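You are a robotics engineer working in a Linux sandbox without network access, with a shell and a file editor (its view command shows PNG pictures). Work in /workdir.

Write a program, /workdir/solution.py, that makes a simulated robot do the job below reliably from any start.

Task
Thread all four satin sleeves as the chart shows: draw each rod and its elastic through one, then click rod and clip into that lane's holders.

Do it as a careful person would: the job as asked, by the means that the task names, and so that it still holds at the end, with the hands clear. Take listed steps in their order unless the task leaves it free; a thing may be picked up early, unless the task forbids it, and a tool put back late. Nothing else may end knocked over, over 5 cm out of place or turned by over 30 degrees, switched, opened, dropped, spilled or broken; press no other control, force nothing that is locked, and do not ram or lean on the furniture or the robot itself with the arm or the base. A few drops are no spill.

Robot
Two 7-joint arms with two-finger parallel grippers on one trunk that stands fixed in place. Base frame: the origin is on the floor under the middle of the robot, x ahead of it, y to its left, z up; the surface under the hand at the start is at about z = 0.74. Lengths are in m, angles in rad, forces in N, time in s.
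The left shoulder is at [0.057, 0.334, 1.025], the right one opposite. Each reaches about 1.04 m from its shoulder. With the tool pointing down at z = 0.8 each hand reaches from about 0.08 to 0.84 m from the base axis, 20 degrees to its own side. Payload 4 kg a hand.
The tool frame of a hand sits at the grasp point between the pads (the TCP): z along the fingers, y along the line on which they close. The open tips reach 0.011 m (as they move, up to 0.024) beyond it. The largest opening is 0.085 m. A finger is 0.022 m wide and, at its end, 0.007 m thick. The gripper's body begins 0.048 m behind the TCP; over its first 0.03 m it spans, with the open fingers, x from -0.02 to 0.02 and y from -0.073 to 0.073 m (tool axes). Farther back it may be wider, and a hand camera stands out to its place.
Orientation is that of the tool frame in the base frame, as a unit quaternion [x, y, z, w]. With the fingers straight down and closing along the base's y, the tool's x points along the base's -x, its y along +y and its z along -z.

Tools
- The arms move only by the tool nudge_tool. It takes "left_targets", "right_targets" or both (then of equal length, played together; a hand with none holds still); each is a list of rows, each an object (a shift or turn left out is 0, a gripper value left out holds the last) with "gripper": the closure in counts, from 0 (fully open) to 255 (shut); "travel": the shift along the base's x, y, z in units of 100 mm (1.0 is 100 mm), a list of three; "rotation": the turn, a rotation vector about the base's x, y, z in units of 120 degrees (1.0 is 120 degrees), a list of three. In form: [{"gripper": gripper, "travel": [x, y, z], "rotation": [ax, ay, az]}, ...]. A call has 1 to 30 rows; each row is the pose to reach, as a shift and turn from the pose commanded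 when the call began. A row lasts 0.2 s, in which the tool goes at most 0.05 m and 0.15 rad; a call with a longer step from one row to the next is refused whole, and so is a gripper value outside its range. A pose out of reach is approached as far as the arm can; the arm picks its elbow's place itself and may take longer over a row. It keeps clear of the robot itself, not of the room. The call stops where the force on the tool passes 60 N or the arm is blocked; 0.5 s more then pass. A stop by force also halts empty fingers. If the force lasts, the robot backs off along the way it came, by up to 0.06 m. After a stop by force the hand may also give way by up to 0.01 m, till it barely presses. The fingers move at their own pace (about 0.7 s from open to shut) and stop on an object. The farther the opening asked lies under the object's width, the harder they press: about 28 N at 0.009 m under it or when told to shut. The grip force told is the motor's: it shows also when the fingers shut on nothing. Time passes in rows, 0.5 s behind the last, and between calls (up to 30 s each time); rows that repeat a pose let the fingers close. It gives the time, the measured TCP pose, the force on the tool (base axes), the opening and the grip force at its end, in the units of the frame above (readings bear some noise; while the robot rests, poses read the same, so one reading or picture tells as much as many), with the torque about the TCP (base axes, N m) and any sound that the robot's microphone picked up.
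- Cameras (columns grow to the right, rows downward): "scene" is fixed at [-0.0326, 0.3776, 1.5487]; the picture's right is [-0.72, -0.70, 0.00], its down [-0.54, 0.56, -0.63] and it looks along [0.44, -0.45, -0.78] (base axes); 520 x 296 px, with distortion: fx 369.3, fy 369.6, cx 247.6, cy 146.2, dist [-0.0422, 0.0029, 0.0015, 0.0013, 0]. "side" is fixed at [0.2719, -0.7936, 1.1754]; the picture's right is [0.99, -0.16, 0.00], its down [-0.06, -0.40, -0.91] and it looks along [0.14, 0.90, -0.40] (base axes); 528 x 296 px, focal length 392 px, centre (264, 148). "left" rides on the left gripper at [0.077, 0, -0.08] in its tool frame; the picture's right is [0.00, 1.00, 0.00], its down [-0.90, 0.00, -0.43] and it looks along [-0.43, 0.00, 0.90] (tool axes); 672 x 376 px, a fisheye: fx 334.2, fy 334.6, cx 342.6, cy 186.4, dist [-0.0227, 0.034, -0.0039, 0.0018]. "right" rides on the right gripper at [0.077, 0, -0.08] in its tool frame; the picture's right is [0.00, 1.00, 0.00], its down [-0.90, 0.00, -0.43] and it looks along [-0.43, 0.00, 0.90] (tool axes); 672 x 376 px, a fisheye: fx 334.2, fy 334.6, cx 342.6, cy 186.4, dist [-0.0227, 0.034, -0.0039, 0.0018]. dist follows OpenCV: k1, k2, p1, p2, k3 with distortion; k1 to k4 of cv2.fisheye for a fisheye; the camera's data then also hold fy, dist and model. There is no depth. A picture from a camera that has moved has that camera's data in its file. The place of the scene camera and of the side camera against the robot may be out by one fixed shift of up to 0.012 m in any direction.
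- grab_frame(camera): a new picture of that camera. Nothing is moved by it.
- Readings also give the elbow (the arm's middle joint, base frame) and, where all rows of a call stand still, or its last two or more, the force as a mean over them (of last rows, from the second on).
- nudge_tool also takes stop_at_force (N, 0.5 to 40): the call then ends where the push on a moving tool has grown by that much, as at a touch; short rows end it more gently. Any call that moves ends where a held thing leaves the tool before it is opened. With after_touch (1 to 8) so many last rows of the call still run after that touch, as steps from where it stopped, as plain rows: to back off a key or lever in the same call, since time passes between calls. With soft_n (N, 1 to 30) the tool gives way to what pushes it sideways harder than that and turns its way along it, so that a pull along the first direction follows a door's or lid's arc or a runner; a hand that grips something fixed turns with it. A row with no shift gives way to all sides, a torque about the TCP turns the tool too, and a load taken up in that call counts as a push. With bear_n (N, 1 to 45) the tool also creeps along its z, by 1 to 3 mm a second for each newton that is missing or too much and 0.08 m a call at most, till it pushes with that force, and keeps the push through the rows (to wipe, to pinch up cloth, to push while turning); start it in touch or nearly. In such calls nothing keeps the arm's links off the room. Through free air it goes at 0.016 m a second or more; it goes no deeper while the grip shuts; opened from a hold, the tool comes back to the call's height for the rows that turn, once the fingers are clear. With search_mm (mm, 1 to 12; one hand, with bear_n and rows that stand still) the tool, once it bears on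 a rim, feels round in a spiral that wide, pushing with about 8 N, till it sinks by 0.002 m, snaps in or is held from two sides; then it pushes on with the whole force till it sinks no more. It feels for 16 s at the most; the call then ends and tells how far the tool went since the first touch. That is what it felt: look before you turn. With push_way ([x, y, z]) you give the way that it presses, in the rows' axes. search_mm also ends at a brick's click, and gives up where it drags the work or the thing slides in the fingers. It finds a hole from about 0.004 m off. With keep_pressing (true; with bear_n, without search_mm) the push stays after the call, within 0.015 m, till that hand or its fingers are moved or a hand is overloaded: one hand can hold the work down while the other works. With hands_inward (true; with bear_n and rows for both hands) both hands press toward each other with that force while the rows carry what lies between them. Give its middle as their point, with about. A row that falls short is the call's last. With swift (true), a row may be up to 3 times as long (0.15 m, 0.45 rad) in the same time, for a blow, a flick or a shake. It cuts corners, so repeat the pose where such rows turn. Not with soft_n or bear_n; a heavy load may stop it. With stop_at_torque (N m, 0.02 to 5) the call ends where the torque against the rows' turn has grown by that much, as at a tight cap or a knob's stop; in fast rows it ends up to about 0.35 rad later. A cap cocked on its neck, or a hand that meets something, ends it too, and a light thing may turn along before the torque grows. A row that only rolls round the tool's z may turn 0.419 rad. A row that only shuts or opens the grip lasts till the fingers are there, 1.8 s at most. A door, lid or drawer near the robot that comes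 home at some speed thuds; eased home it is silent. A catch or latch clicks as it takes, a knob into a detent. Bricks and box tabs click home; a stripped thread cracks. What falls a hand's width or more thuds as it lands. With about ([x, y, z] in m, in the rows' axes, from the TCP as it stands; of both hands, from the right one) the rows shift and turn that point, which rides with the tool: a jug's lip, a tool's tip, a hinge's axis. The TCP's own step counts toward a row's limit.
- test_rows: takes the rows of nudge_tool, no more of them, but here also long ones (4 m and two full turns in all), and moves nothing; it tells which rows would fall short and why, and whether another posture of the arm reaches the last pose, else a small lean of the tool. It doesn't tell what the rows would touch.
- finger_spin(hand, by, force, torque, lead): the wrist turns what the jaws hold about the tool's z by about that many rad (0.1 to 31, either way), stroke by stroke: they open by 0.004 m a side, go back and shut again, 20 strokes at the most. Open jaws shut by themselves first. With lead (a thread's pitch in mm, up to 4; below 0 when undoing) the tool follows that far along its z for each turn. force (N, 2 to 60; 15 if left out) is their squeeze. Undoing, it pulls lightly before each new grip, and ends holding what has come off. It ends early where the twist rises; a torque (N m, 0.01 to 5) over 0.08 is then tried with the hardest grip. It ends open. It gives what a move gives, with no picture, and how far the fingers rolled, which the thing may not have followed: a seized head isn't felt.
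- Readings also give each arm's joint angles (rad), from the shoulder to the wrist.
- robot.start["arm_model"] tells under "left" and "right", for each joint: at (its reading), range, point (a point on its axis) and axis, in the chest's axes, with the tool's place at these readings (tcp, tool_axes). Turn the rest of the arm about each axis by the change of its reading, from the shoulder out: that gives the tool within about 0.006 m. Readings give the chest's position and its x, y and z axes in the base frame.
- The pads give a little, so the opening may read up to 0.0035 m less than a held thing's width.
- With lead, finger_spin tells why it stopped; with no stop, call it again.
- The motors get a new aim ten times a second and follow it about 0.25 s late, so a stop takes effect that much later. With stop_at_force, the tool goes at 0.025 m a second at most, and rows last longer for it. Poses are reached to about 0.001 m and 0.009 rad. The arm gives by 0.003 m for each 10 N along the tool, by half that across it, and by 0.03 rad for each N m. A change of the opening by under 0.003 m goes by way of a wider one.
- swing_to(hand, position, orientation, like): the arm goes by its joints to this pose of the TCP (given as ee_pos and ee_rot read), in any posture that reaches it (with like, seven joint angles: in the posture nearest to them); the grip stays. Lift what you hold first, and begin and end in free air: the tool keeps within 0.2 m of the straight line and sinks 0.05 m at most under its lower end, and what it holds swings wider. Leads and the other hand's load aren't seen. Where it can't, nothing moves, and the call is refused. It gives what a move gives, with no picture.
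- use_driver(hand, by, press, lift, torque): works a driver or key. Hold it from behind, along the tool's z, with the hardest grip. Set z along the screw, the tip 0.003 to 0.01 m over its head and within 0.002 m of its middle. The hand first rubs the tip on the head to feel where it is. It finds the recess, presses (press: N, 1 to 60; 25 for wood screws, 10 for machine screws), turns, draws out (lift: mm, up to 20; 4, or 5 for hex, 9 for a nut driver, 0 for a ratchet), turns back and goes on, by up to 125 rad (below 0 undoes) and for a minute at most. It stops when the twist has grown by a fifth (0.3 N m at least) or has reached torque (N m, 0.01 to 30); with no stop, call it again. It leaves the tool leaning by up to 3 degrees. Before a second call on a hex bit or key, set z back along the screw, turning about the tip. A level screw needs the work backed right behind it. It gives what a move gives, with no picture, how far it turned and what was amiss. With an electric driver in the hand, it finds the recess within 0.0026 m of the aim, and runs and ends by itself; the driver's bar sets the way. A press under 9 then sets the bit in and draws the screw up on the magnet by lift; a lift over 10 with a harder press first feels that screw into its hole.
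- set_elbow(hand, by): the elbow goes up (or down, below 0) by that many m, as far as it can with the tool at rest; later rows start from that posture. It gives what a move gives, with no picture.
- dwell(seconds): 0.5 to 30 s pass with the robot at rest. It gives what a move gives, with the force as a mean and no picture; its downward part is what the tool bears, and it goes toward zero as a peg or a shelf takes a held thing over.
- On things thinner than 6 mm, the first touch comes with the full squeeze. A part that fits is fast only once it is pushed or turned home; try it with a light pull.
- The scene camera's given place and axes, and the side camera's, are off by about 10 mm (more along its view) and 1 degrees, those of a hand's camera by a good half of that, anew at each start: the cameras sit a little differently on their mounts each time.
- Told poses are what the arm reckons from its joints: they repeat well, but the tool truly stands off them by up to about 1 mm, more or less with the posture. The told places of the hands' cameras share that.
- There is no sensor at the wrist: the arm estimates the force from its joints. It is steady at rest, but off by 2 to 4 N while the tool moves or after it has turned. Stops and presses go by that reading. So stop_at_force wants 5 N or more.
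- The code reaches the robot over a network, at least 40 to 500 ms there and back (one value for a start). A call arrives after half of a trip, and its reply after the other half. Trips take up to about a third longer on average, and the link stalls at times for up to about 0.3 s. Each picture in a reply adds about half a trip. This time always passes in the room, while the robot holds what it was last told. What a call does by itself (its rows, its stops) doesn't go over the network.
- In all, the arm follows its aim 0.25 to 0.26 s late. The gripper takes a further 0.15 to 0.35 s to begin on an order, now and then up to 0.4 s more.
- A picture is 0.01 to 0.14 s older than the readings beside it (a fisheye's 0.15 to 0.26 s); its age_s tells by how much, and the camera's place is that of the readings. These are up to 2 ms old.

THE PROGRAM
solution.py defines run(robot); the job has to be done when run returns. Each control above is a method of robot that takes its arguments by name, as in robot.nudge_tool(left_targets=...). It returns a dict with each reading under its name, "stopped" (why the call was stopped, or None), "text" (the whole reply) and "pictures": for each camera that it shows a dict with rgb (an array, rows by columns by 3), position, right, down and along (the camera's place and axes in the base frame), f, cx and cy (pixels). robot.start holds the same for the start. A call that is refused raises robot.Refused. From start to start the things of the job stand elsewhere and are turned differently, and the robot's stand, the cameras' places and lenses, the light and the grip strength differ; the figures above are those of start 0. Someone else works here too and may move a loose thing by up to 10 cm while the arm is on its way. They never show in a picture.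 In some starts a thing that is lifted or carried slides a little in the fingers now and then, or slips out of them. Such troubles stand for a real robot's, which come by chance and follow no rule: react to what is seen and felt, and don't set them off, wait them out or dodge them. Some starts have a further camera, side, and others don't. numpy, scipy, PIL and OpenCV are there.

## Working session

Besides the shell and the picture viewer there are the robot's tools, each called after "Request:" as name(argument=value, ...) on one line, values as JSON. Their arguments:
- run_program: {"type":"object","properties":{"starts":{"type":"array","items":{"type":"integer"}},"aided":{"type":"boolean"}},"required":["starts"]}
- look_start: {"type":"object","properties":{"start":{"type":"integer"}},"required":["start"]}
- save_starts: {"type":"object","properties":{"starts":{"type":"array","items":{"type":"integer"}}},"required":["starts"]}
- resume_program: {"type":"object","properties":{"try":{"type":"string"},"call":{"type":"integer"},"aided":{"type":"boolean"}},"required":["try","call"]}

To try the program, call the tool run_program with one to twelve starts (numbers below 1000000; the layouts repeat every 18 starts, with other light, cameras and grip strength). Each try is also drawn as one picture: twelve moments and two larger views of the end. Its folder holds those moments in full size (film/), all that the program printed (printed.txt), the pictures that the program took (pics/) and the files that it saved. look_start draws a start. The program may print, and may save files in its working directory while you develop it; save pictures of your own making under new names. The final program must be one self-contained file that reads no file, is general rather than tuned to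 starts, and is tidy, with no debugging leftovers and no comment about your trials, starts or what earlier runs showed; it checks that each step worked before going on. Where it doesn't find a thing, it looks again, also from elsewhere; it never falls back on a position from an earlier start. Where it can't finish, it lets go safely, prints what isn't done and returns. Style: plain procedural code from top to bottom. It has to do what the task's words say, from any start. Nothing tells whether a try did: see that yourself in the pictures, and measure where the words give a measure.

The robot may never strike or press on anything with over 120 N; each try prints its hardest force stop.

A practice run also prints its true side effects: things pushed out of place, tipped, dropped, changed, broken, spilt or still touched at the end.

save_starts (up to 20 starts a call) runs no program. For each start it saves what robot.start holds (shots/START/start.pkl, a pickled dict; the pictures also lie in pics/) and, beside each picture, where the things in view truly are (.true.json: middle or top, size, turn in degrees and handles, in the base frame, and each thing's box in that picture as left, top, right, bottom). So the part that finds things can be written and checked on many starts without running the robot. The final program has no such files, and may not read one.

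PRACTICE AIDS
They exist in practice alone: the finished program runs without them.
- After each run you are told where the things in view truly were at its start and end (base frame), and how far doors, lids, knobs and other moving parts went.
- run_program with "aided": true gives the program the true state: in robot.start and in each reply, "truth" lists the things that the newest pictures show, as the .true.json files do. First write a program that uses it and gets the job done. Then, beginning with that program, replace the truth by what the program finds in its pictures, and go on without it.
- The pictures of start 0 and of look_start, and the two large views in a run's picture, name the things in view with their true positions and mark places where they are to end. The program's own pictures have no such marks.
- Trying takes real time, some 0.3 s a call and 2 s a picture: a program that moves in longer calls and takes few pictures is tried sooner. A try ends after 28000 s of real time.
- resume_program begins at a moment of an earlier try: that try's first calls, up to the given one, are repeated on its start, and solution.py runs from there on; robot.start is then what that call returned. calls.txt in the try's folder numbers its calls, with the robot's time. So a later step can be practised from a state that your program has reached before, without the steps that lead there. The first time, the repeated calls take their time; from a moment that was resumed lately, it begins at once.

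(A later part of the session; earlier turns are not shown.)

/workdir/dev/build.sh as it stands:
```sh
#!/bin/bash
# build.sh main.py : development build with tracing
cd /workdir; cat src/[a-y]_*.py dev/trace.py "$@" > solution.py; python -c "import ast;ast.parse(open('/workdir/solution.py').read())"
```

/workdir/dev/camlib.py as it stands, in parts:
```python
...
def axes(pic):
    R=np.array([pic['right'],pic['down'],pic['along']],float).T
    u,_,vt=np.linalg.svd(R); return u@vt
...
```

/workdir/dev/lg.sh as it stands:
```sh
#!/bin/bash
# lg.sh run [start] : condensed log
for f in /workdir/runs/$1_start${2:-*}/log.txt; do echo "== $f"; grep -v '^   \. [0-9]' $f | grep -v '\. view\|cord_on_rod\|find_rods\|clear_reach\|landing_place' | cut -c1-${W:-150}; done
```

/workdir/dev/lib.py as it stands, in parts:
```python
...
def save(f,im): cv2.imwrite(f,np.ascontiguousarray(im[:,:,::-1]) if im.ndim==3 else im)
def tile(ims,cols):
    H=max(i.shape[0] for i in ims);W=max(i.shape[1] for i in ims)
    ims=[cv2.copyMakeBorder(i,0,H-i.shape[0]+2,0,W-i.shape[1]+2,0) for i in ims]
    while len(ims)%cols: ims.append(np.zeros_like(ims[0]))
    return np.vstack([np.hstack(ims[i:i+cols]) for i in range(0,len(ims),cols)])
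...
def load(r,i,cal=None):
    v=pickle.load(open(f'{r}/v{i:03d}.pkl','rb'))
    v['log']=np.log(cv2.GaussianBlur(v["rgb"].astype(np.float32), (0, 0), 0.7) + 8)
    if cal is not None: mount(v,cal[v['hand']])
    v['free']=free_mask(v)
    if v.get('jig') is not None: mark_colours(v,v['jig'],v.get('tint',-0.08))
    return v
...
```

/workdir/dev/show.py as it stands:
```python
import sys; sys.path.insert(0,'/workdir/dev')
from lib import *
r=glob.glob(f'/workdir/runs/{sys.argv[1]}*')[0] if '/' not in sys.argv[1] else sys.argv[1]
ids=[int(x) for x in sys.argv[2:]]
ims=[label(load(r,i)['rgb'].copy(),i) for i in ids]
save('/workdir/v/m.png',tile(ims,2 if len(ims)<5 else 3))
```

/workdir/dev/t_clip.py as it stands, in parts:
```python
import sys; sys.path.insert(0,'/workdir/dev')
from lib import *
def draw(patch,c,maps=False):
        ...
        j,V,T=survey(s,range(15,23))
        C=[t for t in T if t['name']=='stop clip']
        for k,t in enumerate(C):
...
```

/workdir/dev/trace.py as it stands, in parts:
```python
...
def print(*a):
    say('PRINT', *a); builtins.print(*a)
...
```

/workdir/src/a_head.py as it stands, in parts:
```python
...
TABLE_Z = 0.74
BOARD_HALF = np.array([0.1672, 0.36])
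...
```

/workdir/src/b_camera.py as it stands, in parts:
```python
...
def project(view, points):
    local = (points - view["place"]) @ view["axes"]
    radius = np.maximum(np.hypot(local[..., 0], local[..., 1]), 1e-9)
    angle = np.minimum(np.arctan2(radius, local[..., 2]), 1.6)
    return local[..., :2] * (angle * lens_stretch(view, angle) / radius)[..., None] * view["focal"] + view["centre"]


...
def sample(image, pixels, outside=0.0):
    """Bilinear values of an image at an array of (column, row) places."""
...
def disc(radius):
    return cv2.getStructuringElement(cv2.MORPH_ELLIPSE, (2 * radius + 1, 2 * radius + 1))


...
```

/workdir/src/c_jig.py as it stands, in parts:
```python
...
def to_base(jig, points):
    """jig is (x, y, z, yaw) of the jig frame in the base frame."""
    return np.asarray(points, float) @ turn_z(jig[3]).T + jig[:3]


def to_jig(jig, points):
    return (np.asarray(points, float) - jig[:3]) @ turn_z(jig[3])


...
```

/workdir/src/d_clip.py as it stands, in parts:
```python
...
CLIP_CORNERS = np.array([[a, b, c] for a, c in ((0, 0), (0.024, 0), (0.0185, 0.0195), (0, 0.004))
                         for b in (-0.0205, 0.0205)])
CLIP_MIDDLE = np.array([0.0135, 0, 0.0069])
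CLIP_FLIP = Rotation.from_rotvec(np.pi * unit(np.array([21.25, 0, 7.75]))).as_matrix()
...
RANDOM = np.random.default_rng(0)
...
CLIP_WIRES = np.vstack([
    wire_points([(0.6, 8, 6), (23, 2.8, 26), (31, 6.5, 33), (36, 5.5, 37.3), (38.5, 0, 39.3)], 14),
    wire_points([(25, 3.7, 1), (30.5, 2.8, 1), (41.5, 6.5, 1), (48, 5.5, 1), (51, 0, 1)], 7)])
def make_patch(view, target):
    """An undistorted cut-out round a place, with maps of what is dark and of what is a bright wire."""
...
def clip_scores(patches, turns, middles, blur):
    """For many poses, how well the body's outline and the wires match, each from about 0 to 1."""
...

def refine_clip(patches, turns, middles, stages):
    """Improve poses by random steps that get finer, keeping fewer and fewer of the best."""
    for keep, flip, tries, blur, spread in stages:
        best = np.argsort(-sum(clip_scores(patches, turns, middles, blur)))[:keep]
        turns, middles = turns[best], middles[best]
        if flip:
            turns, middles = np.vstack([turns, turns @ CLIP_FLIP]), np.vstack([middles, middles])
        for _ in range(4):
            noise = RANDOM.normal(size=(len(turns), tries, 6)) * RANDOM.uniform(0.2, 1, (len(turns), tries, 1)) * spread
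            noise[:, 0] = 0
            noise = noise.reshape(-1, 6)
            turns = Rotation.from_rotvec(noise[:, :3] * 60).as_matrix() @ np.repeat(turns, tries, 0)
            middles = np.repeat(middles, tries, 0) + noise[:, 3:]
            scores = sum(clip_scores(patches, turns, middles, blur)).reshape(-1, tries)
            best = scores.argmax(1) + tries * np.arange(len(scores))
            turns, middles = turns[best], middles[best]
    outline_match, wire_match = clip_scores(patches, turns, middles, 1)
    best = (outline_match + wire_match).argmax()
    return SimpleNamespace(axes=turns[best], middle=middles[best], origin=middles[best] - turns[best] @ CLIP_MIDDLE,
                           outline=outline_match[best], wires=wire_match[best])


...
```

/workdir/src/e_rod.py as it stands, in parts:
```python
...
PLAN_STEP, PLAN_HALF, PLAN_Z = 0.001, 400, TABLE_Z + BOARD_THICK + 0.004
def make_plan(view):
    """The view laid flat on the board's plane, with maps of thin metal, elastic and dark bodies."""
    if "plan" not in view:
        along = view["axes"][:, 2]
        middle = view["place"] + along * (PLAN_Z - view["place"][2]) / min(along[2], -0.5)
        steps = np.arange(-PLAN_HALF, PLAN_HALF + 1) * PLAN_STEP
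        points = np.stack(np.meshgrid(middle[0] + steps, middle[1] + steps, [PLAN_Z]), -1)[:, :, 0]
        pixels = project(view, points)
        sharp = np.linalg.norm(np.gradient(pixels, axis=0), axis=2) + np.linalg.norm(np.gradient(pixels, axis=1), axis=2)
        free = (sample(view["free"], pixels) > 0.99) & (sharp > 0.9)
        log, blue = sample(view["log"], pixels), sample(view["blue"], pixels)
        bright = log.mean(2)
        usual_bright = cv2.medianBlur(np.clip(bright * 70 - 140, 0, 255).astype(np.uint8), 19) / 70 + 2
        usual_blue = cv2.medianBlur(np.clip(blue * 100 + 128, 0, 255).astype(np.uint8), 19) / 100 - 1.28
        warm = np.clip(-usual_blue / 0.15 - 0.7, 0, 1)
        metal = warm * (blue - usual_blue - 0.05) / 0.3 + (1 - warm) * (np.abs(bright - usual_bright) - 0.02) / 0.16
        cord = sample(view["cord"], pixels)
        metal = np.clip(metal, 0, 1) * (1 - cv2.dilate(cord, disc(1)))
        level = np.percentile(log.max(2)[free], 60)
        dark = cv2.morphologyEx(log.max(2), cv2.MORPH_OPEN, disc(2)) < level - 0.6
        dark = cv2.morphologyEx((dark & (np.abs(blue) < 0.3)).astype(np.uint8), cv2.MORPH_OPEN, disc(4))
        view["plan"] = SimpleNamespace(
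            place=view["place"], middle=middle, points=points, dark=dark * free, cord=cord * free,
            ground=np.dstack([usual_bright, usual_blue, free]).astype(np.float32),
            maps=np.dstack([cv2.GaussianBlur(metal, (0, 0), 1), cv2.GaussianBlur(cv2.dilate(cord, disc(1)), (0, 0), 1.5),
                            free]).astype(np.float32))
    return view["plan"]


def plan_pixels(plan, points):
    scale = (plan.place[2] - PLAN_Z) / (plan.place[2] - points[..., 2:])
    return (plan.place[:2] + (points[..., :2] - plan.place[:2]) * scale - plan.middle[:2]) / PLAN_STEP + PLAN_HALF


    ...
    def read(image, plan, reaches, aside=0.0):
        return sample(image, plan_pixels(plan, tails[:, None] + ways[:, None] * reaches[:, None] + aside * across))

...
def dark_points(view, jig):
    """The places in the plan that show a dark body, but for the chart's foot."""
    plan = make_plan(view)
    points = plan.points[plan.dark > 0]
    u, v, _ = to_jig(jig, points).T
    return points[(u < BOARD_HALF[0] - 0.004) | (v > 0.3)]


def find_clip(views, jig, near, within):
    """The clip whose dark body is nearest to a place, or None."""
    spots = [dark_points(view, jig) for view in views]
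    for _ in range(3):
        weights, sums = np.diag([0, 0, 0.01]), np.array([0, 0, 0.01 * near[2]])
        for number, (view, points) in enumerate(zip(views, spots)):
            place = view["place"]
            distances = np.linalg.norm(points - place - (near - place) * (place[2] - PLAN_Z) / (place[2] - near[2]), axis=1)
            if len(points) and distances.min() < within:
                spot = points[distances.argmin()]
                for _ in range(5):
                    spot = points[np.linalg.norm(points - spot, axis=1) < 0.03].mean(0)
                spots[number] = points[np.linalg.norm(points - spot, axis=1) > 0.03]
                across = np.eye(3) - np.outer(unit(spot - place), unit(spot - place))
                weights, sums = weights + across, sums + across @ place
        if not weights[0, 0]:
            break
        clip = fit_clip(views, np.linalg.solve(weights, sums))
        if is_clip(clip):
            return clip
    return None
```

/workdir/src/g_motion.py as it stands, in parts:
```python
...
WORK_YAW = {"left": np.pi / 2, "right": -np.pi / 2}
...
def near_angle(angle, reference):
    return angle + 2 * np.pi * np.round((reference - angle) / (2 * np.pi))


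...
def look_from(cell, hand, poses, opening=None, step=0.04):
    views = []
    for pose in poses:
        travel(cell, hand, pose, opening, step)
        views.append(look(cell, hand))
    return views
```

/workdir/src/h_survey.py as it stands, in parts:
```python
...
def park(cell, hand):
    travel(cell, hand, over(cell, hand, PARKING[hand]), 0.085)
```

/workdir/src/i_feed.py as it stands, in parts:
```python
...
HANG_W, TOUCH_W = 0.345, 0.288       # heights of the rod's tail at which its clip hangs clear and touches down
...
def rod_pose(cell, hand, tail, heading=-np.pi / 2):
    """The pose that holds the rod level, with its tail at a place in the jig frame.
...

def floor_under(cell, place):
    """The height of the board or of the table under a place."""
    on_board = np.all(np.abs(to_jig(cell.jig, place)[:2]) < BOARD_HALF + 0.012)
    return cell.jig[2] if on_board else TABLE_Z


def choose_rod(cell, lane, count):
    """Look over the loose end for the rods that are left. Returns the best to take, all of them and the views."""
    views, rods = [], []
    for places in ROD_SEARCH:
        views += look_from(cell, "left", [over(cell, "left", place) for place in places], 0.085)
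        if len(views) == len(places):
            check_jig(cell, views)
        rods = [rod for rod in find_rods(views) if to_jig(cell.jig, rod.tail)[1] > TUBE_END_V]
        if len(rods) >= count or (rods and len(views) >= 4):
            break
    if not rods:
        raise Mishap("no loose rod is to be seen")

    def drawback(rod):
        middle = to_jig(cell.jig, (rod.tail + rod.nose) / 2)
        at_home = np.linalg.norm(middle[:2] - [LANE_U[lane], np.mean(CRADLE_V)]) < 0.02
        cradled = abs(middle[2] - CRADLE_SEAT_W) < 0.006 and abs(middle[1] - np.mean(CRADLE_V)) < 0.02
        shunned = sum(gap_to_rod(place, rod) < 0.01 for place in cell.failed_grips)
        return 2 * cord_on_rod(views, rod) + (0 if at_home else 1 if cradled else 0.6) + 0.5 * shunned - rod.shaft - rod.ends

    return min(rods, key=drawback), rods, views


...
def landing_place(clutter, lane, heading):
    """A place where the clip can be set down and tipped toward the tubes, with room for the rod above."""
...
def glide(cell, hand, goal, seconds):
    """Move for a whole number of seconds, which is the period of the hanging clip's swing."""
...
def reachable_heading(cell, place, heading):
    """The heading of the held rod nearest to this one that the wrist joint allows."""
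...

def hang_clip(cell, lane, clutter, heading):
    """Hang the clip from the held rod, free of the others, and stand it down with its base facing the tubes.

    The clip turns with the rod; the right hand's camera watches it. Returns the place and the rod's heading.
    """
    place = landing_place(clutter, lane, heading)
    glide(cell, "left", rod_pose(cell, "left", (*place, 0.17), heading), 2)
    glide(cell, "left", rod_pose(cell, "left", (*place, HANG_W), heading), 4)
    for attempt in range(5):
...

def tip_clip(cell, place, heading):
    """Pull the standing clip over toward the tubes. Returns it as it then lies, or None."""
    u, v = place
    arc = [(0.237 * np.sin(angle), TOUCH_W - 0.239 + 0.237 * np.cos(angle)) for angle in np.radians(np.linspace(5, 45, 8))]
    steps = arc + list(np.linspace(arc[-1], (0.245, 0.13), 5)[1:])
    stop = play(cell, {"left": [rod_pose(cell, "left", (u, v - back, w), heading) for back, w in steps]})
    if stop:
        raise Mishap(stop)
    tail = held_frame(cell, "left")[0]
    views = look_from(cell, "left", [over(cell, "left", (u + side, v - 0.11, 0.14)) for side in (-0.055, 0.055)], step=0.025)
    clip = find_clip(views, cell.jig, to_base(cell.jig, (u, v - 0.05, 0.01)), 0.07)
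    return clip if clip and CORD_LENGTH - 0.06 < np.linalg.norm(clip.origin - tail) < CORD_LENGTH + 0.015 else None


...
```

View /workdir/v/m.png

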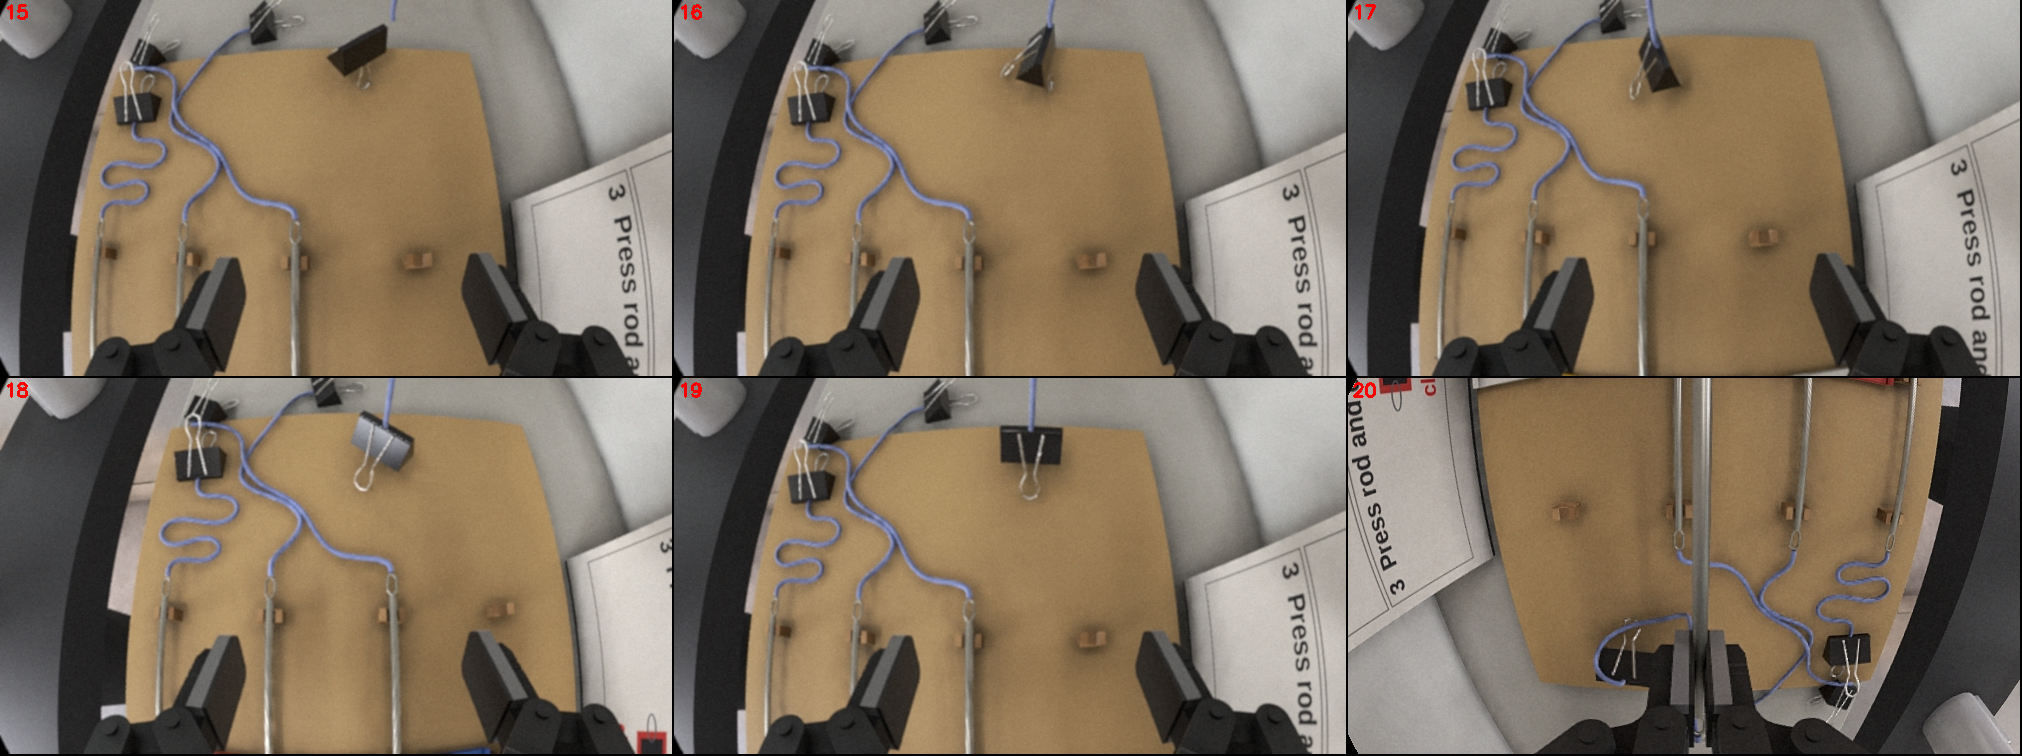

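```bash
cd /workdir; python - <<'E'
import re
s=open('src/d_clip.py').read()
old=s[s.index('def refine_clip'):]
new='''def rest_heights(turns):
    """How high the middle of a clip lies over what it rests on."""
    return -(turns[:, 2] @ (np.vstack([CLIP_CORNERS, CLIP_WIRES]) - CLIP_MIDDLE).T).min(1)


def refine_clip(patches, turns, middles, stages, floor=None):
    """Improve poses by random steps that get finer, keeping fewer and fewer of the best."""
    def match(blur):
        afloat = 0 if floor is None else np.abs(middles[:, 2] - rest_heights(turns) - floor)
        return sum(clip_scores(patches, turns, middles, blur)) - 12 * np.clip(afloat - 0.003, 0, 0.025)

    for keep, flip, tries, blur, spread in stages:
        best = np.argsort(-match(blur))[:keep]
        turns, middles = turns[best], middles[best]
        if flip:
            turns, middles = np.vstack([turns, turns @ CLIP_FLIP]), np.vstack([middles, middles])
        for _ in range(4):
            noise = RANDOM.normal(size=(len(turns), tries, 6)) * RANDOM.uniform(0.2, 1, (len(turns), tries, 1)) * spread
            noise[:, 0] = 0
            noise = noise.reshape(-1, 6)
            turns = Rotation.from_rotvec(noise[:, :3] * 60).as_matrix() @ np.repeat(turns, tries, 0)
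            middles = np.repeat(middles, tries, 0) + noise[:, 3:]
            scores = match(blur).reshape(-1, tries)
            best = scores.argmax(1) + tries * np.arange(len(scores))
            turns, middles = turns[best], middles[best]
    best = match(1).argmax()
    outline_match, wire_match = clip_scores(patches, turns, middles, 1)
    return SimpleNamespace(axes=turns[best], middle=middles[best], origin=middles[best] - turns[best] @ CLIP_MIDDLE,
                           outline=outline_match[best], wires=wire_match[best])


FINE_STAGES = ((10, True, 40, 2, 0.0012), (4, False, 100, 1, 0.0006), (2, False, 150, 1, 0.0003))


def clip_turns(pitches, count):
    """Random orientations of a clip that lies with its mouth raised by about one of these angles (degrees)."""
    angles = np.stack([RANDOM.uniform(0, 360, count), RANDOM.choice(pitches, count), np.zeros(count)], 1)
    return Rotation.from_euler("ZYX", angles + RANDOM.normal(size=(count, 3)) * 5, degrees=True).as_matrix()


def fit_clip(views, sights, floor, standing):
    """The pose of the clip whose body lies on these lines of sight, given as (camera's place, point)."""
    if standing:
        turns = clip_turns([102, 112], 3000)
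    else:
        turns = np.vstack([clip_turns([0, 108, -139], 1500), Rotation.random(3500, random_state=RANDOM).as_matrix()])
    places, points = np.array(sights)[RANDOM.integers(len(sights), size=len(turns))].transpose(1, 0, 2)
    heights = floor + rest_heights(turns) + RANDOM.exponential(0.002, len(turns))
    middles = places + (points - places) * ((heights - places[:, 2]) / (points - places)[:, 2])[:, None]
    patches = [make_patch(view, middles.mean(0)) for view in views]
    stages = ((250, False, 10, 6, 0.004), (40, True, 25, 4, 0.0025)) + FINE_STAGES
    return refine_clip(patches, turns, middles, stages, floor)


def refit_clip(views, origin, axes):
    """The pose of a clip that is about where it is expected."""
    middle = origin + axes @ CLIP_MIDDLE
    patches = [make_patch(view, middle) for view in views]
    noise = RANDOM.normal(size=(600, 6)) * RANDOM.uniform(0, 1, (600, 1)) * 0.004
    turns = Rotation.from_rotvec(noise[:, :3] * 60).as_matrix() @ axes
    stages = ((20, False, 30, 4, 0.002), (8, False, 60, 2, 0.0012)) + FINE_STAGES[1:]
    return refine_clip(patches, turns, middle + noise[:, 3:], stages)


def is_clip(clip):
    return clip is not None and clip.outline > 0.15 and (clip.outline + clip.wires > 0.75 or clip.outline > 0.55)
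'''
open('src/d_clip.py','w').write(s.replace(old,new))
s=open('src/e_rod.py').read()
old=s[s.index('def find_clip'):]
new='''def floor_under(jig, place):
    """The height of the board or of the table under a place."""
    return jig[2] if np.all(np.abs(to_jig(jig, place)[:2]) < BOARD_HALF + 0.012) else TABLE_Z


def find_clip(views, jig, near, within, standing=False):
    """The clip whose dark body is nearest to a place, or None."""
    spots = [dark_points(view, jig) for view in views]
    for _ in range(3):
        sights = []
        for number, (view, points) in enumerate(zip(views, spots)):
            place = view["place"]
            distances = np.linalg.norm(points - place - (near - place) * (place[2] - PLAN_Z) / (place[2] - near[2]), axis=1)
            if len(points) and distances.min() < within:
                spot = points[distances.argmin()]
                for _ in range(5):
                    spot = points[np.linalg.norm(points - spot, axis=1) < 0.03].mean(0)
                spots[number] = points[np.linalg.norm(points - spot, axis=1) > 0.03]
                sights.append((place, spot))
        if not sights:
            break
        clip = fit_clip(views, sights, floor_under(jig, near if standing else sights[0][1]), standing)
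        if is_clip(clip):
            return clip
    return None
'''
open('src/e_rod.py','w').write(s.replace(old,new))
s=open('src/i_feed.py').read()
a=s.index('def floor_under'); b=s.index('def choose_rod')
s=s[:a]+s[b:]
s=s.replace('floor_under(cell, place)','floor_under(cell.jig, place)')
open('src/i_feed.py','w').write(s)
E
cat dev/t_clip.py | head -40
cat > dev/t_stand.py <<'E'
import sys; sys.path.insert(0,'/workdir/dev')
from lib import *
r='runs/017_start0'
def rep(c,v,j):
    if c is None: return None
    cc=c.origin+c.axes@[0.0255,0,0.0195]
    t=min([t for t in v['truth'] if t['name']=='stop clip'],key=lambda t:np.linalg.norm(np.array(t['centre'])-cc))
    return 'yaw %.0f tilt %.0f sc %.2f %.2f err %s true %s %s'%(np.degrees(np.arctan2(-c.axes[1,0],-c.axes[0,0])),np.degrees(np.arccos(c.axes[2,2])),c.outline,c.wires,((cc-t['centre'])*1000).round(1),t['yaw'],t['tilt'])
for ids,pl,st in (([15],(.09,.315,.035),1),([16],(.09,.315,.035),1),([17],(.04,.3,.035),1),([18],(.03,.3,.035),1),([19],(.07,.315,.035),1),([20,21],(.07,.265,.01),0),([22,23],(.07,.29,.01),0)):
    V=[load(r,i) for i in ids]; j=V[0]['jig']; t=time.time()
    print(ids,[len(dark_points(v,j)) for v in V],rep(find_clip(V,j,to_base(j,pl),0.06,st),V[0],j),round(time.time()-t,1))
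E
python dev/t_stand.py
```

```text
import sys; sys.path.insert(0,'/workdir/dev')
from lib import *
def draw(patch,c,maps=False):
    im=np.clip(np.exp(patch['log'])-8,0,255).astype(np.uint8)
    if maps: im=(patch['maps'][1]*[255,255,80]).astype(np.uint8)
    im=np.ascontiguousarray(im)
    if c is not None:
        P=patch_pixels(patch,c.axes[None],c.middle[None],CLIP_CORNERS)[0]
        for e in CLIP_EDGES: cv2.line(im,tuple((P[e[0]]*8).astype(int)),tuple((P[e[1]]*8).astype(int)),(0,255,0),1,cv2.LINE_AA,3)
        for p in patch_pixels(patch,c.axes[None],c.middle[None],CLIP_WIRES)[0]: cv2.circle(im,tuple((p*8).astype(int)),10,(255,0,0),-1,cv2.LINE_AA,3)
    return im[90:310,90:310].copy()
if __name__=='__main__':
    ims=[]
    for s in map(int,sys.argv[1:]):
        j,V,T=survey(s,range(15,23))
        C=[t for t in T if t['name']=='stop clip']
        for k,t in enumerate(C):
            c0=np.array(t['centre']); a=np.radians(t['yaw']); d=np.array([np.cos(a),np.sin(a),0])
            m=c0+d*0.011+[0,0,-0.011] if t['tilt']<30 else c0+[0,0,-0.005]
            t0=time.time(); c=fit_clip(V[2*k:2*k+2],m); dt=time.time()-t0
            yaw=np.degrees(np.arctan2(-c.axes[1,0],-c.axes[0,0])); tilt=np.degrees(np.arccos(c.axes[2,2]))
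            cen=c.origin+c.axes@[0.0255,0,0.0195]
            print(s,k,'true',t['yaw'],t['tilt'],'fit %.0f %.0f'%(yaw,tilt),'d',((cen-c0)*1000).round(1),'sc %.2f %.2f'%(c.outline,c.wires),'t %.1f'%dt)
            for v in V[2*k:2*k+2]:
                p=make_patch(v,c.middle); ims.append(label(draw(p,c),f'{s}.{k}'))
    save('v/c.png',tile(ims,8))
[15] [52923] None 0.2
[16] [53427] None 0.4
[17] [53806] yaw -168 tilt 103 sc 0.63 0.07 err [-1.4  3.1 -4.5] true -170.0 104 0.4
[18] [61877] None 0.4
[19] [54691] yaw -108 tilt 102 sc 0.76 0.42 err [ 0.8  3.1 -4.6] true -104.0 101 0.4
[20, 21] [57654, 36820] yaw -98 tilt 107 sc 0.72 0.40 err [-0.7  0.8 -0. ] true -96.0 108 0.8
[22, 23] [29327, 17563] yaw -98 tilt 109 sc 0.79 0.10 err [-0.6  1.1 -0.9] true -96.0 108 0.8
```

```bash
cd /workdir; cat > dev/t_tmp.py <<'E'
import sys; sys.path.insert(0,'/workdir/dev')
from lib import *
from t_clip import draw
r='runs/017_start0'
ims=[]
for i,pl in ((15,(.09,.315,.035)),(16,(.09,.315,.035)),(18,(.03,.3,.035))):
    v=load(r,i); j=v['jig']; p=make_plan(v)
    im=sample(v['rgb'],project(v,p.points)); im[p.dark>0]=(255,0,0); im[p.maps[...,2]==0]//=3
    near=to_base(j,pl); c=plan_pixels(p,near); cv2.circle(im,tuple(c.astype(int)),50,(0,255,0),1)
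    ims.append(im[::-1][100:500,200:600])
    T=[t for t in v['truth'] if t['name']=='stop clip']; print([(to_jig(j,t['centre'])*1000).round().tolist() for t in T])
    pa=make_patch(v,near); ims.append(cv2.resize(draw(pa,None,True),(400,400)))
save('v/m.png',tile(ims,4))
E
python dev/t_tmp.py
```

```text
[[-121.0, 320.0, 19.0], [-7.0, 402.0, 7.0], [-124.0, 383.0, 13.0], [84.0, 352.0, 23.0]]
[[-121.0, 320.0, 19.0], [-7.0, 402.0, 7.0], [-124.0, 383.0, 13.0], [68.0, 339.0, 23.0]]
[[-121.0, 320.0, 19.0], [-7.0, 402.0, 7.0], [-124.0, 383.0, 13.0], [18.0, 291.0, 21.0]]
```

View /workdir/v/m.png

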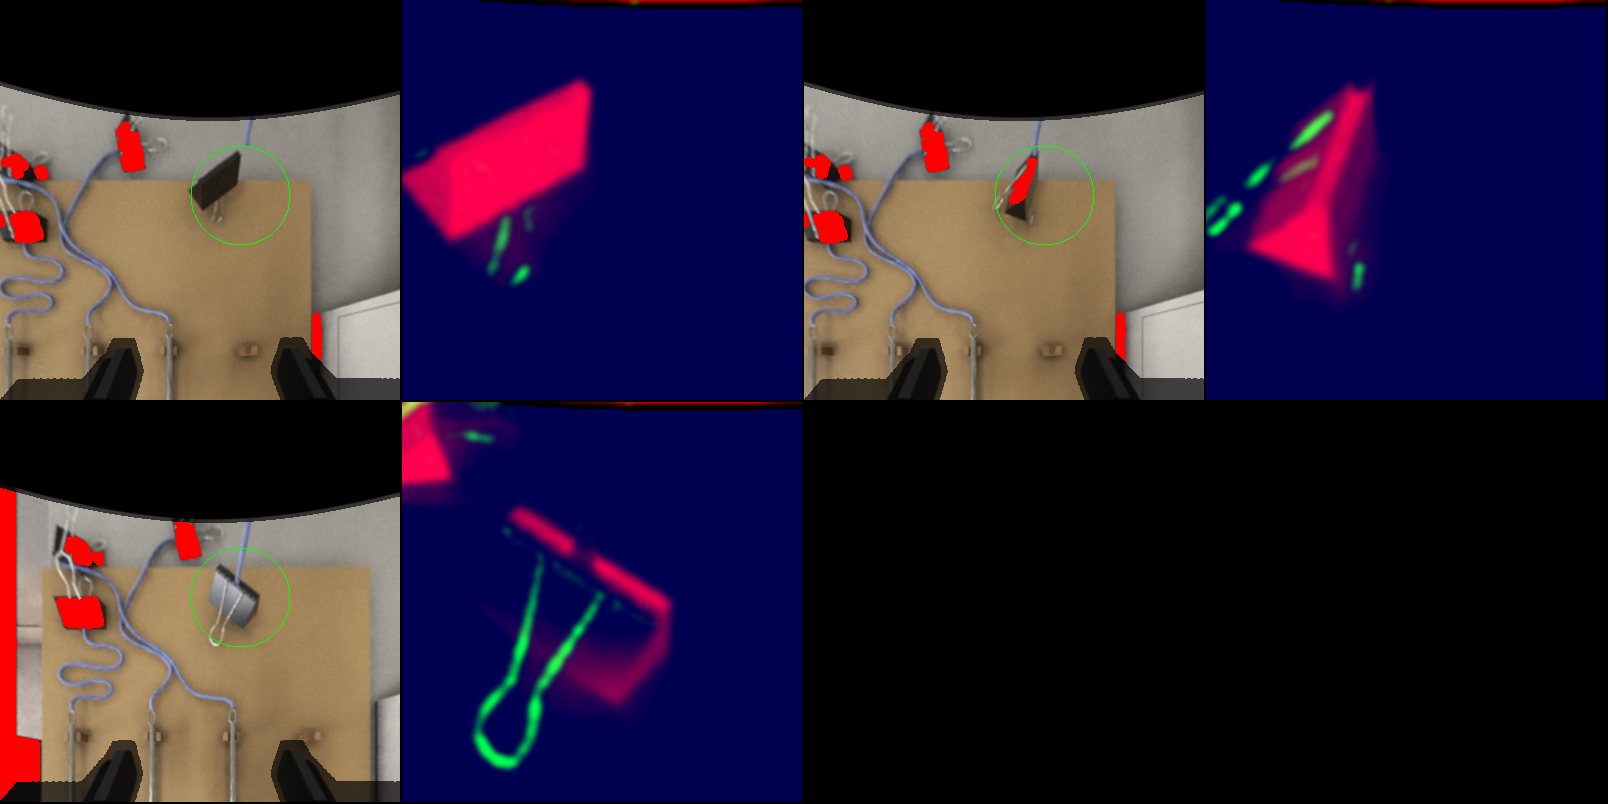

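```bash
cd /workdir; python - <<'E'
s=open('src/e_rod.py').read()
old=s[s.index("        dark = cv2.morphologyEx(log.max(2), cv2.MORPH_OPEN, disc(2)) < level - 0.6"):s.index('        view["plan"] = SimpleNamespace(')]
new='''        shade = level - cv2.morphologyEx(log.max(2), cv2.MORPH_OPEN, disc(2))
        dark = (shade > 0.6) & (blue < 0.3) & (blue > np.where(shade > 0.9, -0.5, -0.3))
        dark = cv2.morphologyEx(dark.astype(np.uint8), cv2.MORPH_OPEN, disc(4))
'''
open('src/e_rod.py','w').write(s.replace(old,new))
s=open('src/i_feed.py').read()
old=s[s.index('def hang_clip'):s.index('def tip_clip')]
new='''def watch_clip(cell, place):
    """The clip that stands at a place under the left hand, as the right hand's camera sees it, or None."""
    watch = to_base(cell.jig, (np.clip(place[0], -0.02, 0.04), place[1] - 0.15, 0.1))
    poses = [np.array([max(watch[0], 0.39) + side, *watch[1:], cell.jig[3] + WORK_YAW["right"], 0.92, 0]) for side in (-0.045, 0.045)]
    views = look_from(cell, "right", sorted(poses, key=lambda pose: abs(pose[0] - cell.pose["right"][0])))
    clip = find_clip(views, cell.jig, to_base(cell.jig, (*place, 0.035)), 0.05, standing=True)
    return clip if clip and clip.axes[2, 0] < -0.8 else None


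def hang_clip(cell, lane, clutter, heading):
    """Hang the clip from the held rod, free of the others, and stand it down with its base facing the tubes.

    The clip turns with the rod. Returns the place where it stands and the rod's heading.
    """
    place = landing_place(clutter, lane, heading)
    glide(cell, "left", rod_pose(cell, "left", (*place, 0.17), heading), 2)
    glide(cell, "left", rod_pose(cell, "left", (*place, HANG_W), heading), 4)
    for attempt in range(6):
        cell.reading = cell.robot.dwell(seconds=1.5)
        glide(cell, "left", rod_pose(cell, "left", (*place, TOUCH_W), heading), 2)
        clip = watch_clip(cell, place)
        error = near_angle(cell.jig[3] + np.pi / 2 - np.arctan2(clip.axes[1, 2], clip.axes[0, 2]), 0) if clip else 0.4
        turned = reachable_heading(cell, place, heading + error)
        if attempt == 5 or (clip and abs(near_angle(turned - heading, 0)) < 0.3
                            and np.linalg.norm(to_jig(cell.jig, clip.origin)[:2] - place) < 0.025):
            break
        moved = landing_place(clutter, lane, turned)
        height = HANG_W if moved != place else TOUCH_W + 0.025
        glide(cell, "left", rod_pose(cell, "left", (*place, height), heading), 2)
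        place, heading = moved, turned
        glide(cell, "left", rod_pose(cell, "left", (*place, height), heading), 3)
    park(cell, "right")
    return place, heading


'''
open('src/i_feed.py','w').write(s.replace(old,new))
E
python dev/t_stand.py; dev/build.sh
```

```text
[15] [54481] yaw 89 tilt 100 sc 0.76 -0.08 err [-24.6 -15.7  -5. ] true 132.0 98 0.4
[16] [53973] None 0.6
[17] [54220] yaw -170 tilt 103 sc 0.62 0.06 err [-1.1  1.7 -3. ] true -170.0 104 0.4
[18] [61995] None 0.4
[19] [54984] yaw -113 tilt 102 sc 0.76 0.41 err [ 1.   3.2 -4.7] true -104.0 101 0.4
[20, 21] [57794, 37199] yaw -98 tilt 107 sc 0.72 0.40 err [-0.7  0.6  0.3] true -96.0 108 0.8
[22, 23] [29876, 18417] yaw -99 tilt 109 sc 0.79 0.10 err [-0.6  1.1 -0.9] true -96.0 108 0.8
```

Request:
run_program(starts=[0], aided=true)

```text
start 0: the program ran to its end; ended at 399 s after 231 calls; force stops 0; side effects: none; picture: runs/018_start0/film.png
truly, at the start (base frame, m): elastic cord middle [0.305, 0.106, 0.755]; stop clip middle [0.298, 0.175, 0.771], turned -90.0 degrees; jig rod middle [0.292, -0.011, 0.766], turned -90.0 degrees; elastic cord middle [0.361, 0.16, 0.753]; stop clip middle [0.412, 0.257, 0.759], turned -169.0 degrees; jig rod middle [0.368, -0.011, 0.766], turned -90.0 degrees; elastic cord middle [0.361, 0.141, 0.757]; stop clip middle [0.295, 0.238, 0.765], turned -129.0 degrees; jig rod middle [0.444, -0.009, 0.767], turned -90.0 degrees; elastic cord middle [0.581, 0.102, 0.754]; stop clip middle [0.605, 0.121, 0.766], turned -1.0 degrees; jig rod middle [0.52, -0.011, 0.766], turned -90.0 degrees; threading jig middle [0.419, -0.146, 0.773], turned -90.0 degrees; threading chart middle [0.647, -0.13, 0.886], turned -90.0 degrees
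truly, at the end (base frame, m): elastic cord middle [0.305, 0.106, 0.755]; stop clip middle [0.298, 0.175, 0.771], turned -90.0 degrees; jig rod middle [0.292, -0.011, 0.766], turned -90.0 degrees; elastic cord middle [0.361, 0.161, 0.753]; stop clip middle [0.412, 0.257, 0.759], turned -169.0 degrees; jig rod middle [0.368, -0.011, 0.766], turned -90.0 degrees; elastic cord middle [0.36, 0.142, 0.758]; stop clip middle [0.295, 0.238, 0.765], turned -129.0 degrees; jig rod middle [0.444, -0.009, 0.766], turned -90.0 degrees; elastic cord middle [0.516, 0.029, 0.758]; stop clip middle [0.513, 0.134, 0.771], turned -81.0 degrees; jig rod middle [0.52, -0.138, 0.782], turned -90.0 degrees; threading jig middle [0.419, -0.146, 0.773], turned -90.0 degrees; threading chart middle [0.647, -0.13, 0.886], turned -90.0 degrees
white lane: the rod has been moved
white lane: the rod has been moved
white lane: the rod has been moved
white lane: the rod has been moved
white lane: the rod has been moved
white lane: the rod has been moved
white lane: the rod has been moved
white lane: the rod has been moved
not done: white lane
```

```bash
cd /workdir; dev/lg.sh 018 | head -50; grep -n "view" runs/018_start0/log.txt | sed -n 15,32p | tr '\n' ' '
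```

```text
== /workdir/runs/018_start0/log.txt
  = fit_jig [[423.4, -141.5, 752.0, 6.5], 0.9262]
  = fit_jig [[418.9, -145.1, 752.0, -0.5], 0.9251]
> feed_rod 3 4
  = fit_jig [[418.9, -144.9, 752.0, 0.4], 0.9089]
  = inspect_rod [rod [100.8, 209.5, 14.9]>[100.2, 59.5, 15.0] 0.70 0.62 err [-0.7, 0.7, 1.0] yaw -0.2, []]
> grip_rod 0.045
> hang_clip 3 -1.5708
  = fit_clip clip [92.0, 327.3, 48.0] yaw 136 tilt 95 sc 0.44 -0.08 err [12.7, 14.9, 1.1] true 114.0 102
  = fit_clip clip [92.2, 328.0, 47.3] yaw 134 tilt 96 sc 0.43 -0.08 err [13.0, 15.4, 0.3] true 114.0 102
  = fit_clip clip [92.5, 324.7, 42.6] yaw 106 tilt 107 sc 0.63 -0.14 err [2.2, 3.7, -8.4] true 124.0 102
  = fit_clip clip [89.9, 324.8, 47.5] yaw 78 tilt 102 sc 0.74 -0.07 err [-1.9, 0.8, -1.4] true 74.0 102
> tip_clip [0.09, 0.315] -1.8257
  = fit_clip clip [73.0, 242.7, 21.4] yaw -122 tilt 90 sc 0.70 0.60 err [-0.1, 0.9, 1.7] true -123.0 90
> hang_clip 3 -1.8257
  = fit_clip clip [91.2, 325.4, 46.9] yaw 65 tilt 103 sc 0.76 -0.07 err [-0.1, 2.0, -2.2] true 58.0 102
  = fit_clip clip [90.8, 319.3, 48.1] yaw 99 tilt 102 sc 0.79 -0.05 err [-1.0, 1.6, -1.9] true 104.0 102
  = fit_clip clip [90.8, 321.0, 47.8] yaw 65 tilt 102 sc 0.75 -0.07 err [-1.0, 1.9, -1.2] true 70.0 101
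> tip_clip [0.09, 0.315] -1.8321
  = fit_clip clip [86.6, 232.8, 20.9] yaw -97 tilt 90 sc 0.61 0.40 err [-0.2, 1.9, 1.1] true -98.0 90
> hang_clip 3 -1.8321
  = fit_clip clip [91.7, 327.2, 45.0] yaw 83 tilt 104 sc 0.59 -0.08 err [-6.8, 3.5, -4.2] true 70.0 102
> tip_clip [0.09, 0.315] -1.8321
  = fit_clip clip [72.0, 214.9, 20.8] yaw -107 tilt 89 sc 0.60 0.48 err [-0.2, 0.9, 1.5] true -107.0 90
> hang_clip 3 -1.8321
  = fit_clip clip [89.5, 322.8, 45.9] yaw 69 tilt 103 sc 0.56 -0.07 err [0.1, 4.4, -3.4] true 67.0 101
  = fit_clip clip [91.7, 320.4, 46.2] yaw 86 tilt 103 sc 0.80 -0.05 err [0.0, 2.3, -2.9] true 95.0 102
> tip_clip [0.09, 0.315] -1.5091
  = fit_clip clip [100.7, 253.4, 1.5] yaw -78 tilt 1 sc 0.73 0.83 err [-0.8, 0.2, 2.6] true -78.0 0
> push_rod_in 3
> take_clip 3
  = fit_clip clip [100.9, 254.5, 0.6] yaw -78 tilt 0 sc 0.74 0.94 err [-0.6, 1.5, 1.3] true -78.0 0
  = refit_clip clip [101.1, 254.7, 0.2] yaw -77 tilt 1 sc 0.72 0.92 err [-0.6, 1.4, 1.3] true -78.0 0
  = refit_clip clip [100.5, 254.7, 43.8] yaw -76 tilt 1 sc 0.81 0.64 err [-0.7, 2.3, -0.2] true -76.0 0
> take_nose 3
  = fit_jig [[419.1, -145.5, 752.0, -0.9], 0.9118]
  = find_nose rod [101.0, 82.6, 39.7]>[101.0, -66.9, 27.7] 1.53 0.00 err [0.1, 0.2, 3.7] yaw -0.1
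> grip_rod 0.1371
PRINT white lane: the rod has been moved
> recover
> take_nose 3
  = fit_jig [[419.2, -145.2, 752.0, -0.6], 0.9037]
  = find_nose rod [97.4, 82.9, 30.0]>[101.9, -67.0, 30.0] 1.45 0.00 err [-1.1, 0.7, 0.0] yaw 1.7
> grip_rod 0.137
PRINT white lane: the rod has been moved
> recover
> take_nose 3
  = fit_jig [[419.1, -145.7, 752.0, -0.7], 0.9023]
  = find_nose rod [112.1, 84.5, 30.0]>[98.6, -64.9, 30.0] 1.35 0.00 err [4.5, 2.1, 0.0] yaw -5.2
> grip_rod 0.1391
48:   . view 14 left 58:   . view 15 right 60:   . view 16 right 68:   . view 17 right 70:   . view 18 right 77:   . view 19 right 79:   . view 20 right 85:   . view 21 left 87:   . view 22 left 95:   . view 23 right 97:   . view 24 right 104:   . view 25 right 106:   . view 26 right 113:   . view 27 right 115:   . view 28 right 121:   . view 29 left 123:   . view 30 left 131:   . view 31 right 
```

```bash
cd /workdir; cat dev/x_land.py; ls runs/016_start0 | head; grep -v '^   \.' runs/016_start0/log.txt | head -40 | cut -c1-160; python dev/show.py 018 15 16 19 20 21 22
```

```text
def run(robot):
    cell = SimpleNamespace(robot=robot, reading=robot.start, jig=None, jig_lost=False, sounds="", failed_grips=[], stage='loose',
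                           pose={hand: measured_pose(robot.start, hand) for hand in HANDS},
                           errors={hand: np.zeros(6) for hand in HANDS}, tint={hand: 0.0 for hand in HANDS},
                           grip={hand: None for hand in HANDS})
    calibrate(cell); park(cell, 'right')
    rod, rods, views = choose_rod(cell, 3, 4)
    u, v = landing_place(cell, 3, views, [o for o in rods if o is not rod]); u = min(u, 0.06)
    rod, views = inspect_rod(cell, "left", rod)
    grip_rod(cell, "left", rod, 0.046); rise(cell, "left")
    last = [None]
    def state():
        r = robot.grab_frame(camera='scene'); T = [t for t in _things(r) if t['name'] == 'stop clip']
        t = max(T, key=lambda t: t['centre'][2]) if last[0] is None else min(T, key=lambda t: np.linalg.norm(to_jig(cell.jig, t['centre'])[:2] - [u, v - 0.02]))
        p = to_jig(cell.jig, t['centre']) * 1000; last[0] = t
        return t, '(%d,%d,%d) %d/%d' % (p[0], p[1], p[2], t['yaw'], t['tilt'])
    heading = -np.pi / 2
    def P(back, w): return rod_pose(cell, 'left', (u, v - back, w), heading)
    def arc(a0, a1, n, R=0.24, w0=0.049): return [P(R * np.sin(a), w0 + R * np.cos(a)) for a in np.radians(np.linspace(a0, a1, n + 1)[1:])]
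    def line(b, w, n): return list(np.linspace(cell.pose['left'], P(b, w), n + 1)[1:])
    glide(cell, "left", P(0, 0.17), 2)
    for k in range(10):
        last[0] = None
        glide(cell, "left", P(0, 0.31), 3); robot.dwell(seconds=3)
        y = np.angle(np.mean([np.exp(1j * np.radians(state()[0]['yaw'])) for i in range(3)]))
        heading += near_angle(np.pi / 2 - y, 0)
        pose = P(0, 0.31)
        if abs(pose[3] - middle_yaw('left', pose)) > 2.75: say('W out of range'); return
        glide(cell, "left", pose, 3); robot.dwell(seconds=2); a = state()[1]
        glide(cell, "left", P(0, 0.289), 1); b = state()[1]
        m = k % 5
        if m == 0: play(cell, {'left': arc(0, 65, 10, 0.237)}); c = state()[1]; play(cell, {'left': line(0.255, 0.135, 1)})
        if m == 1: play(cell, {'left': arc(0, 45, 8, 0.237)}); c = state()[1]; play(cell, {'left': line(0.24, 0.14, 3)})
        if m == 2: c = ''; play(cell, {'left': arc(0, 25, 3) + list(np.linspace(P(0.1, 0.266), P(0.2, 0.15), 5)[1:])})
        if m == 3: c = ''; play(cell, {'left': arc(0, 25, 1) + [P(0.17, 0.17)]}, swift=True)
        if m == 4: play(cell, {'left': arc(0, 80, 12, 0.235)}); c = state()[1]; play(cell, {'left': line(0.275, 0.08, 1)})
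        d = state()[1]
        glide(cell, 'left', P(0.08, 0.14), 1)
        say('W', m, 'head %.0f' % np.degrees(heading), a, '|', b, '|', c, '|', d, '|', state()[1])
calls.txt
film
film.png
log.txt
pics
printed.txt
solution.py
v000.pkl
v001.pkl
v002.pkl
  = fit_jig [[423.2, -141.5, 752.0, 6.8], 0.9319]
  = fit_jig [[418.9, -145.0, 752.0, 0.3], 0.9335]
  = fit_jig [[418.7, -144.8, 752.0, 0.8], 0.9071]
  = find_rods [rod [-51.7, 209.6, 15.6]>[-51.7, 59.6, 15.6] 0.68 0.71 err [-1.2, 0.7, 1.6] yaw 0.0, rod [24.8, 211.5, 14.5]>[24.6, 61.5, 15.6] 0.62 0.63 err [-0
  = cord_on_rod False
  = cord_on_rod False
  = cord_on_rod False
  = cord_on_rod False
  = landing_place [0.09, 0.305]
  = inspect_rod [rod [100.8, 209.6, 13.7]>[100.5, 59.6, 13.8] 0.71 0.59 err [-0.8, 0.9, -0.2] yaw -0.1, []]
> grip_rod 0.046
W 0 head -109 (85,324,45) 118/102 | (59,329,23) 103/100 | (100,217,5) -151/135 | (100,217,5) -151/135 | (100,217,5) -151/135
W 1 head -86 (57,320,44) 87/101 | (57,324,23) 88/100 | (56,317,20) 99/99 | (63,270,18) -80/0 | (63,270,18) -80/0
W 2 head -108 (59,322,44) 90/101 | (60,316,23) 91/103 |  | (64,244,18) -91/0 | (64,244,18) -91/0
W 3 head -141 (59,335,45) 69/97 | (58,326,23) 73/100 |  | (62,283,18) -87/0 | (62,283,18) -87/0
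W 4 head -151 (64,318,44) 91/101 | (64,312,22) 91/102 | (67,277,18) -81/0 | (67,277,18) -81/0 | (67,277,18) -81/0
W 0 head -153 (63,315,44) 90/101 | (63,315,23) 90/101 | (63,312,23) 96/91 | (67,263,18) -84/0 | (67,263,18) -84/0
W 1 head -148 (61,321,44) 88/101 | (62,316,24) 88/102 | (61,314,21) 94/98 | (64,267,18) -85/0 | (64,267,18) -85/0
W 2 head -149 (63,320,44) 90/101 | (63,318,23) 90/101 |  | (65,243,18) -89/0 | (65,243,18) -89/0
W 3 head -152 (64,301,43) 90/104 | (63,316,23) 90/101 |  | (63,305,17) 94/108 | (63,305,17) 94/108
W 4 head -154 (63,315,44) 91/102 | (62,319,23) 89/101 | (66,272,19) -78/1 | (66,272,18) -78/0 | (66,272,18) -78/0
```

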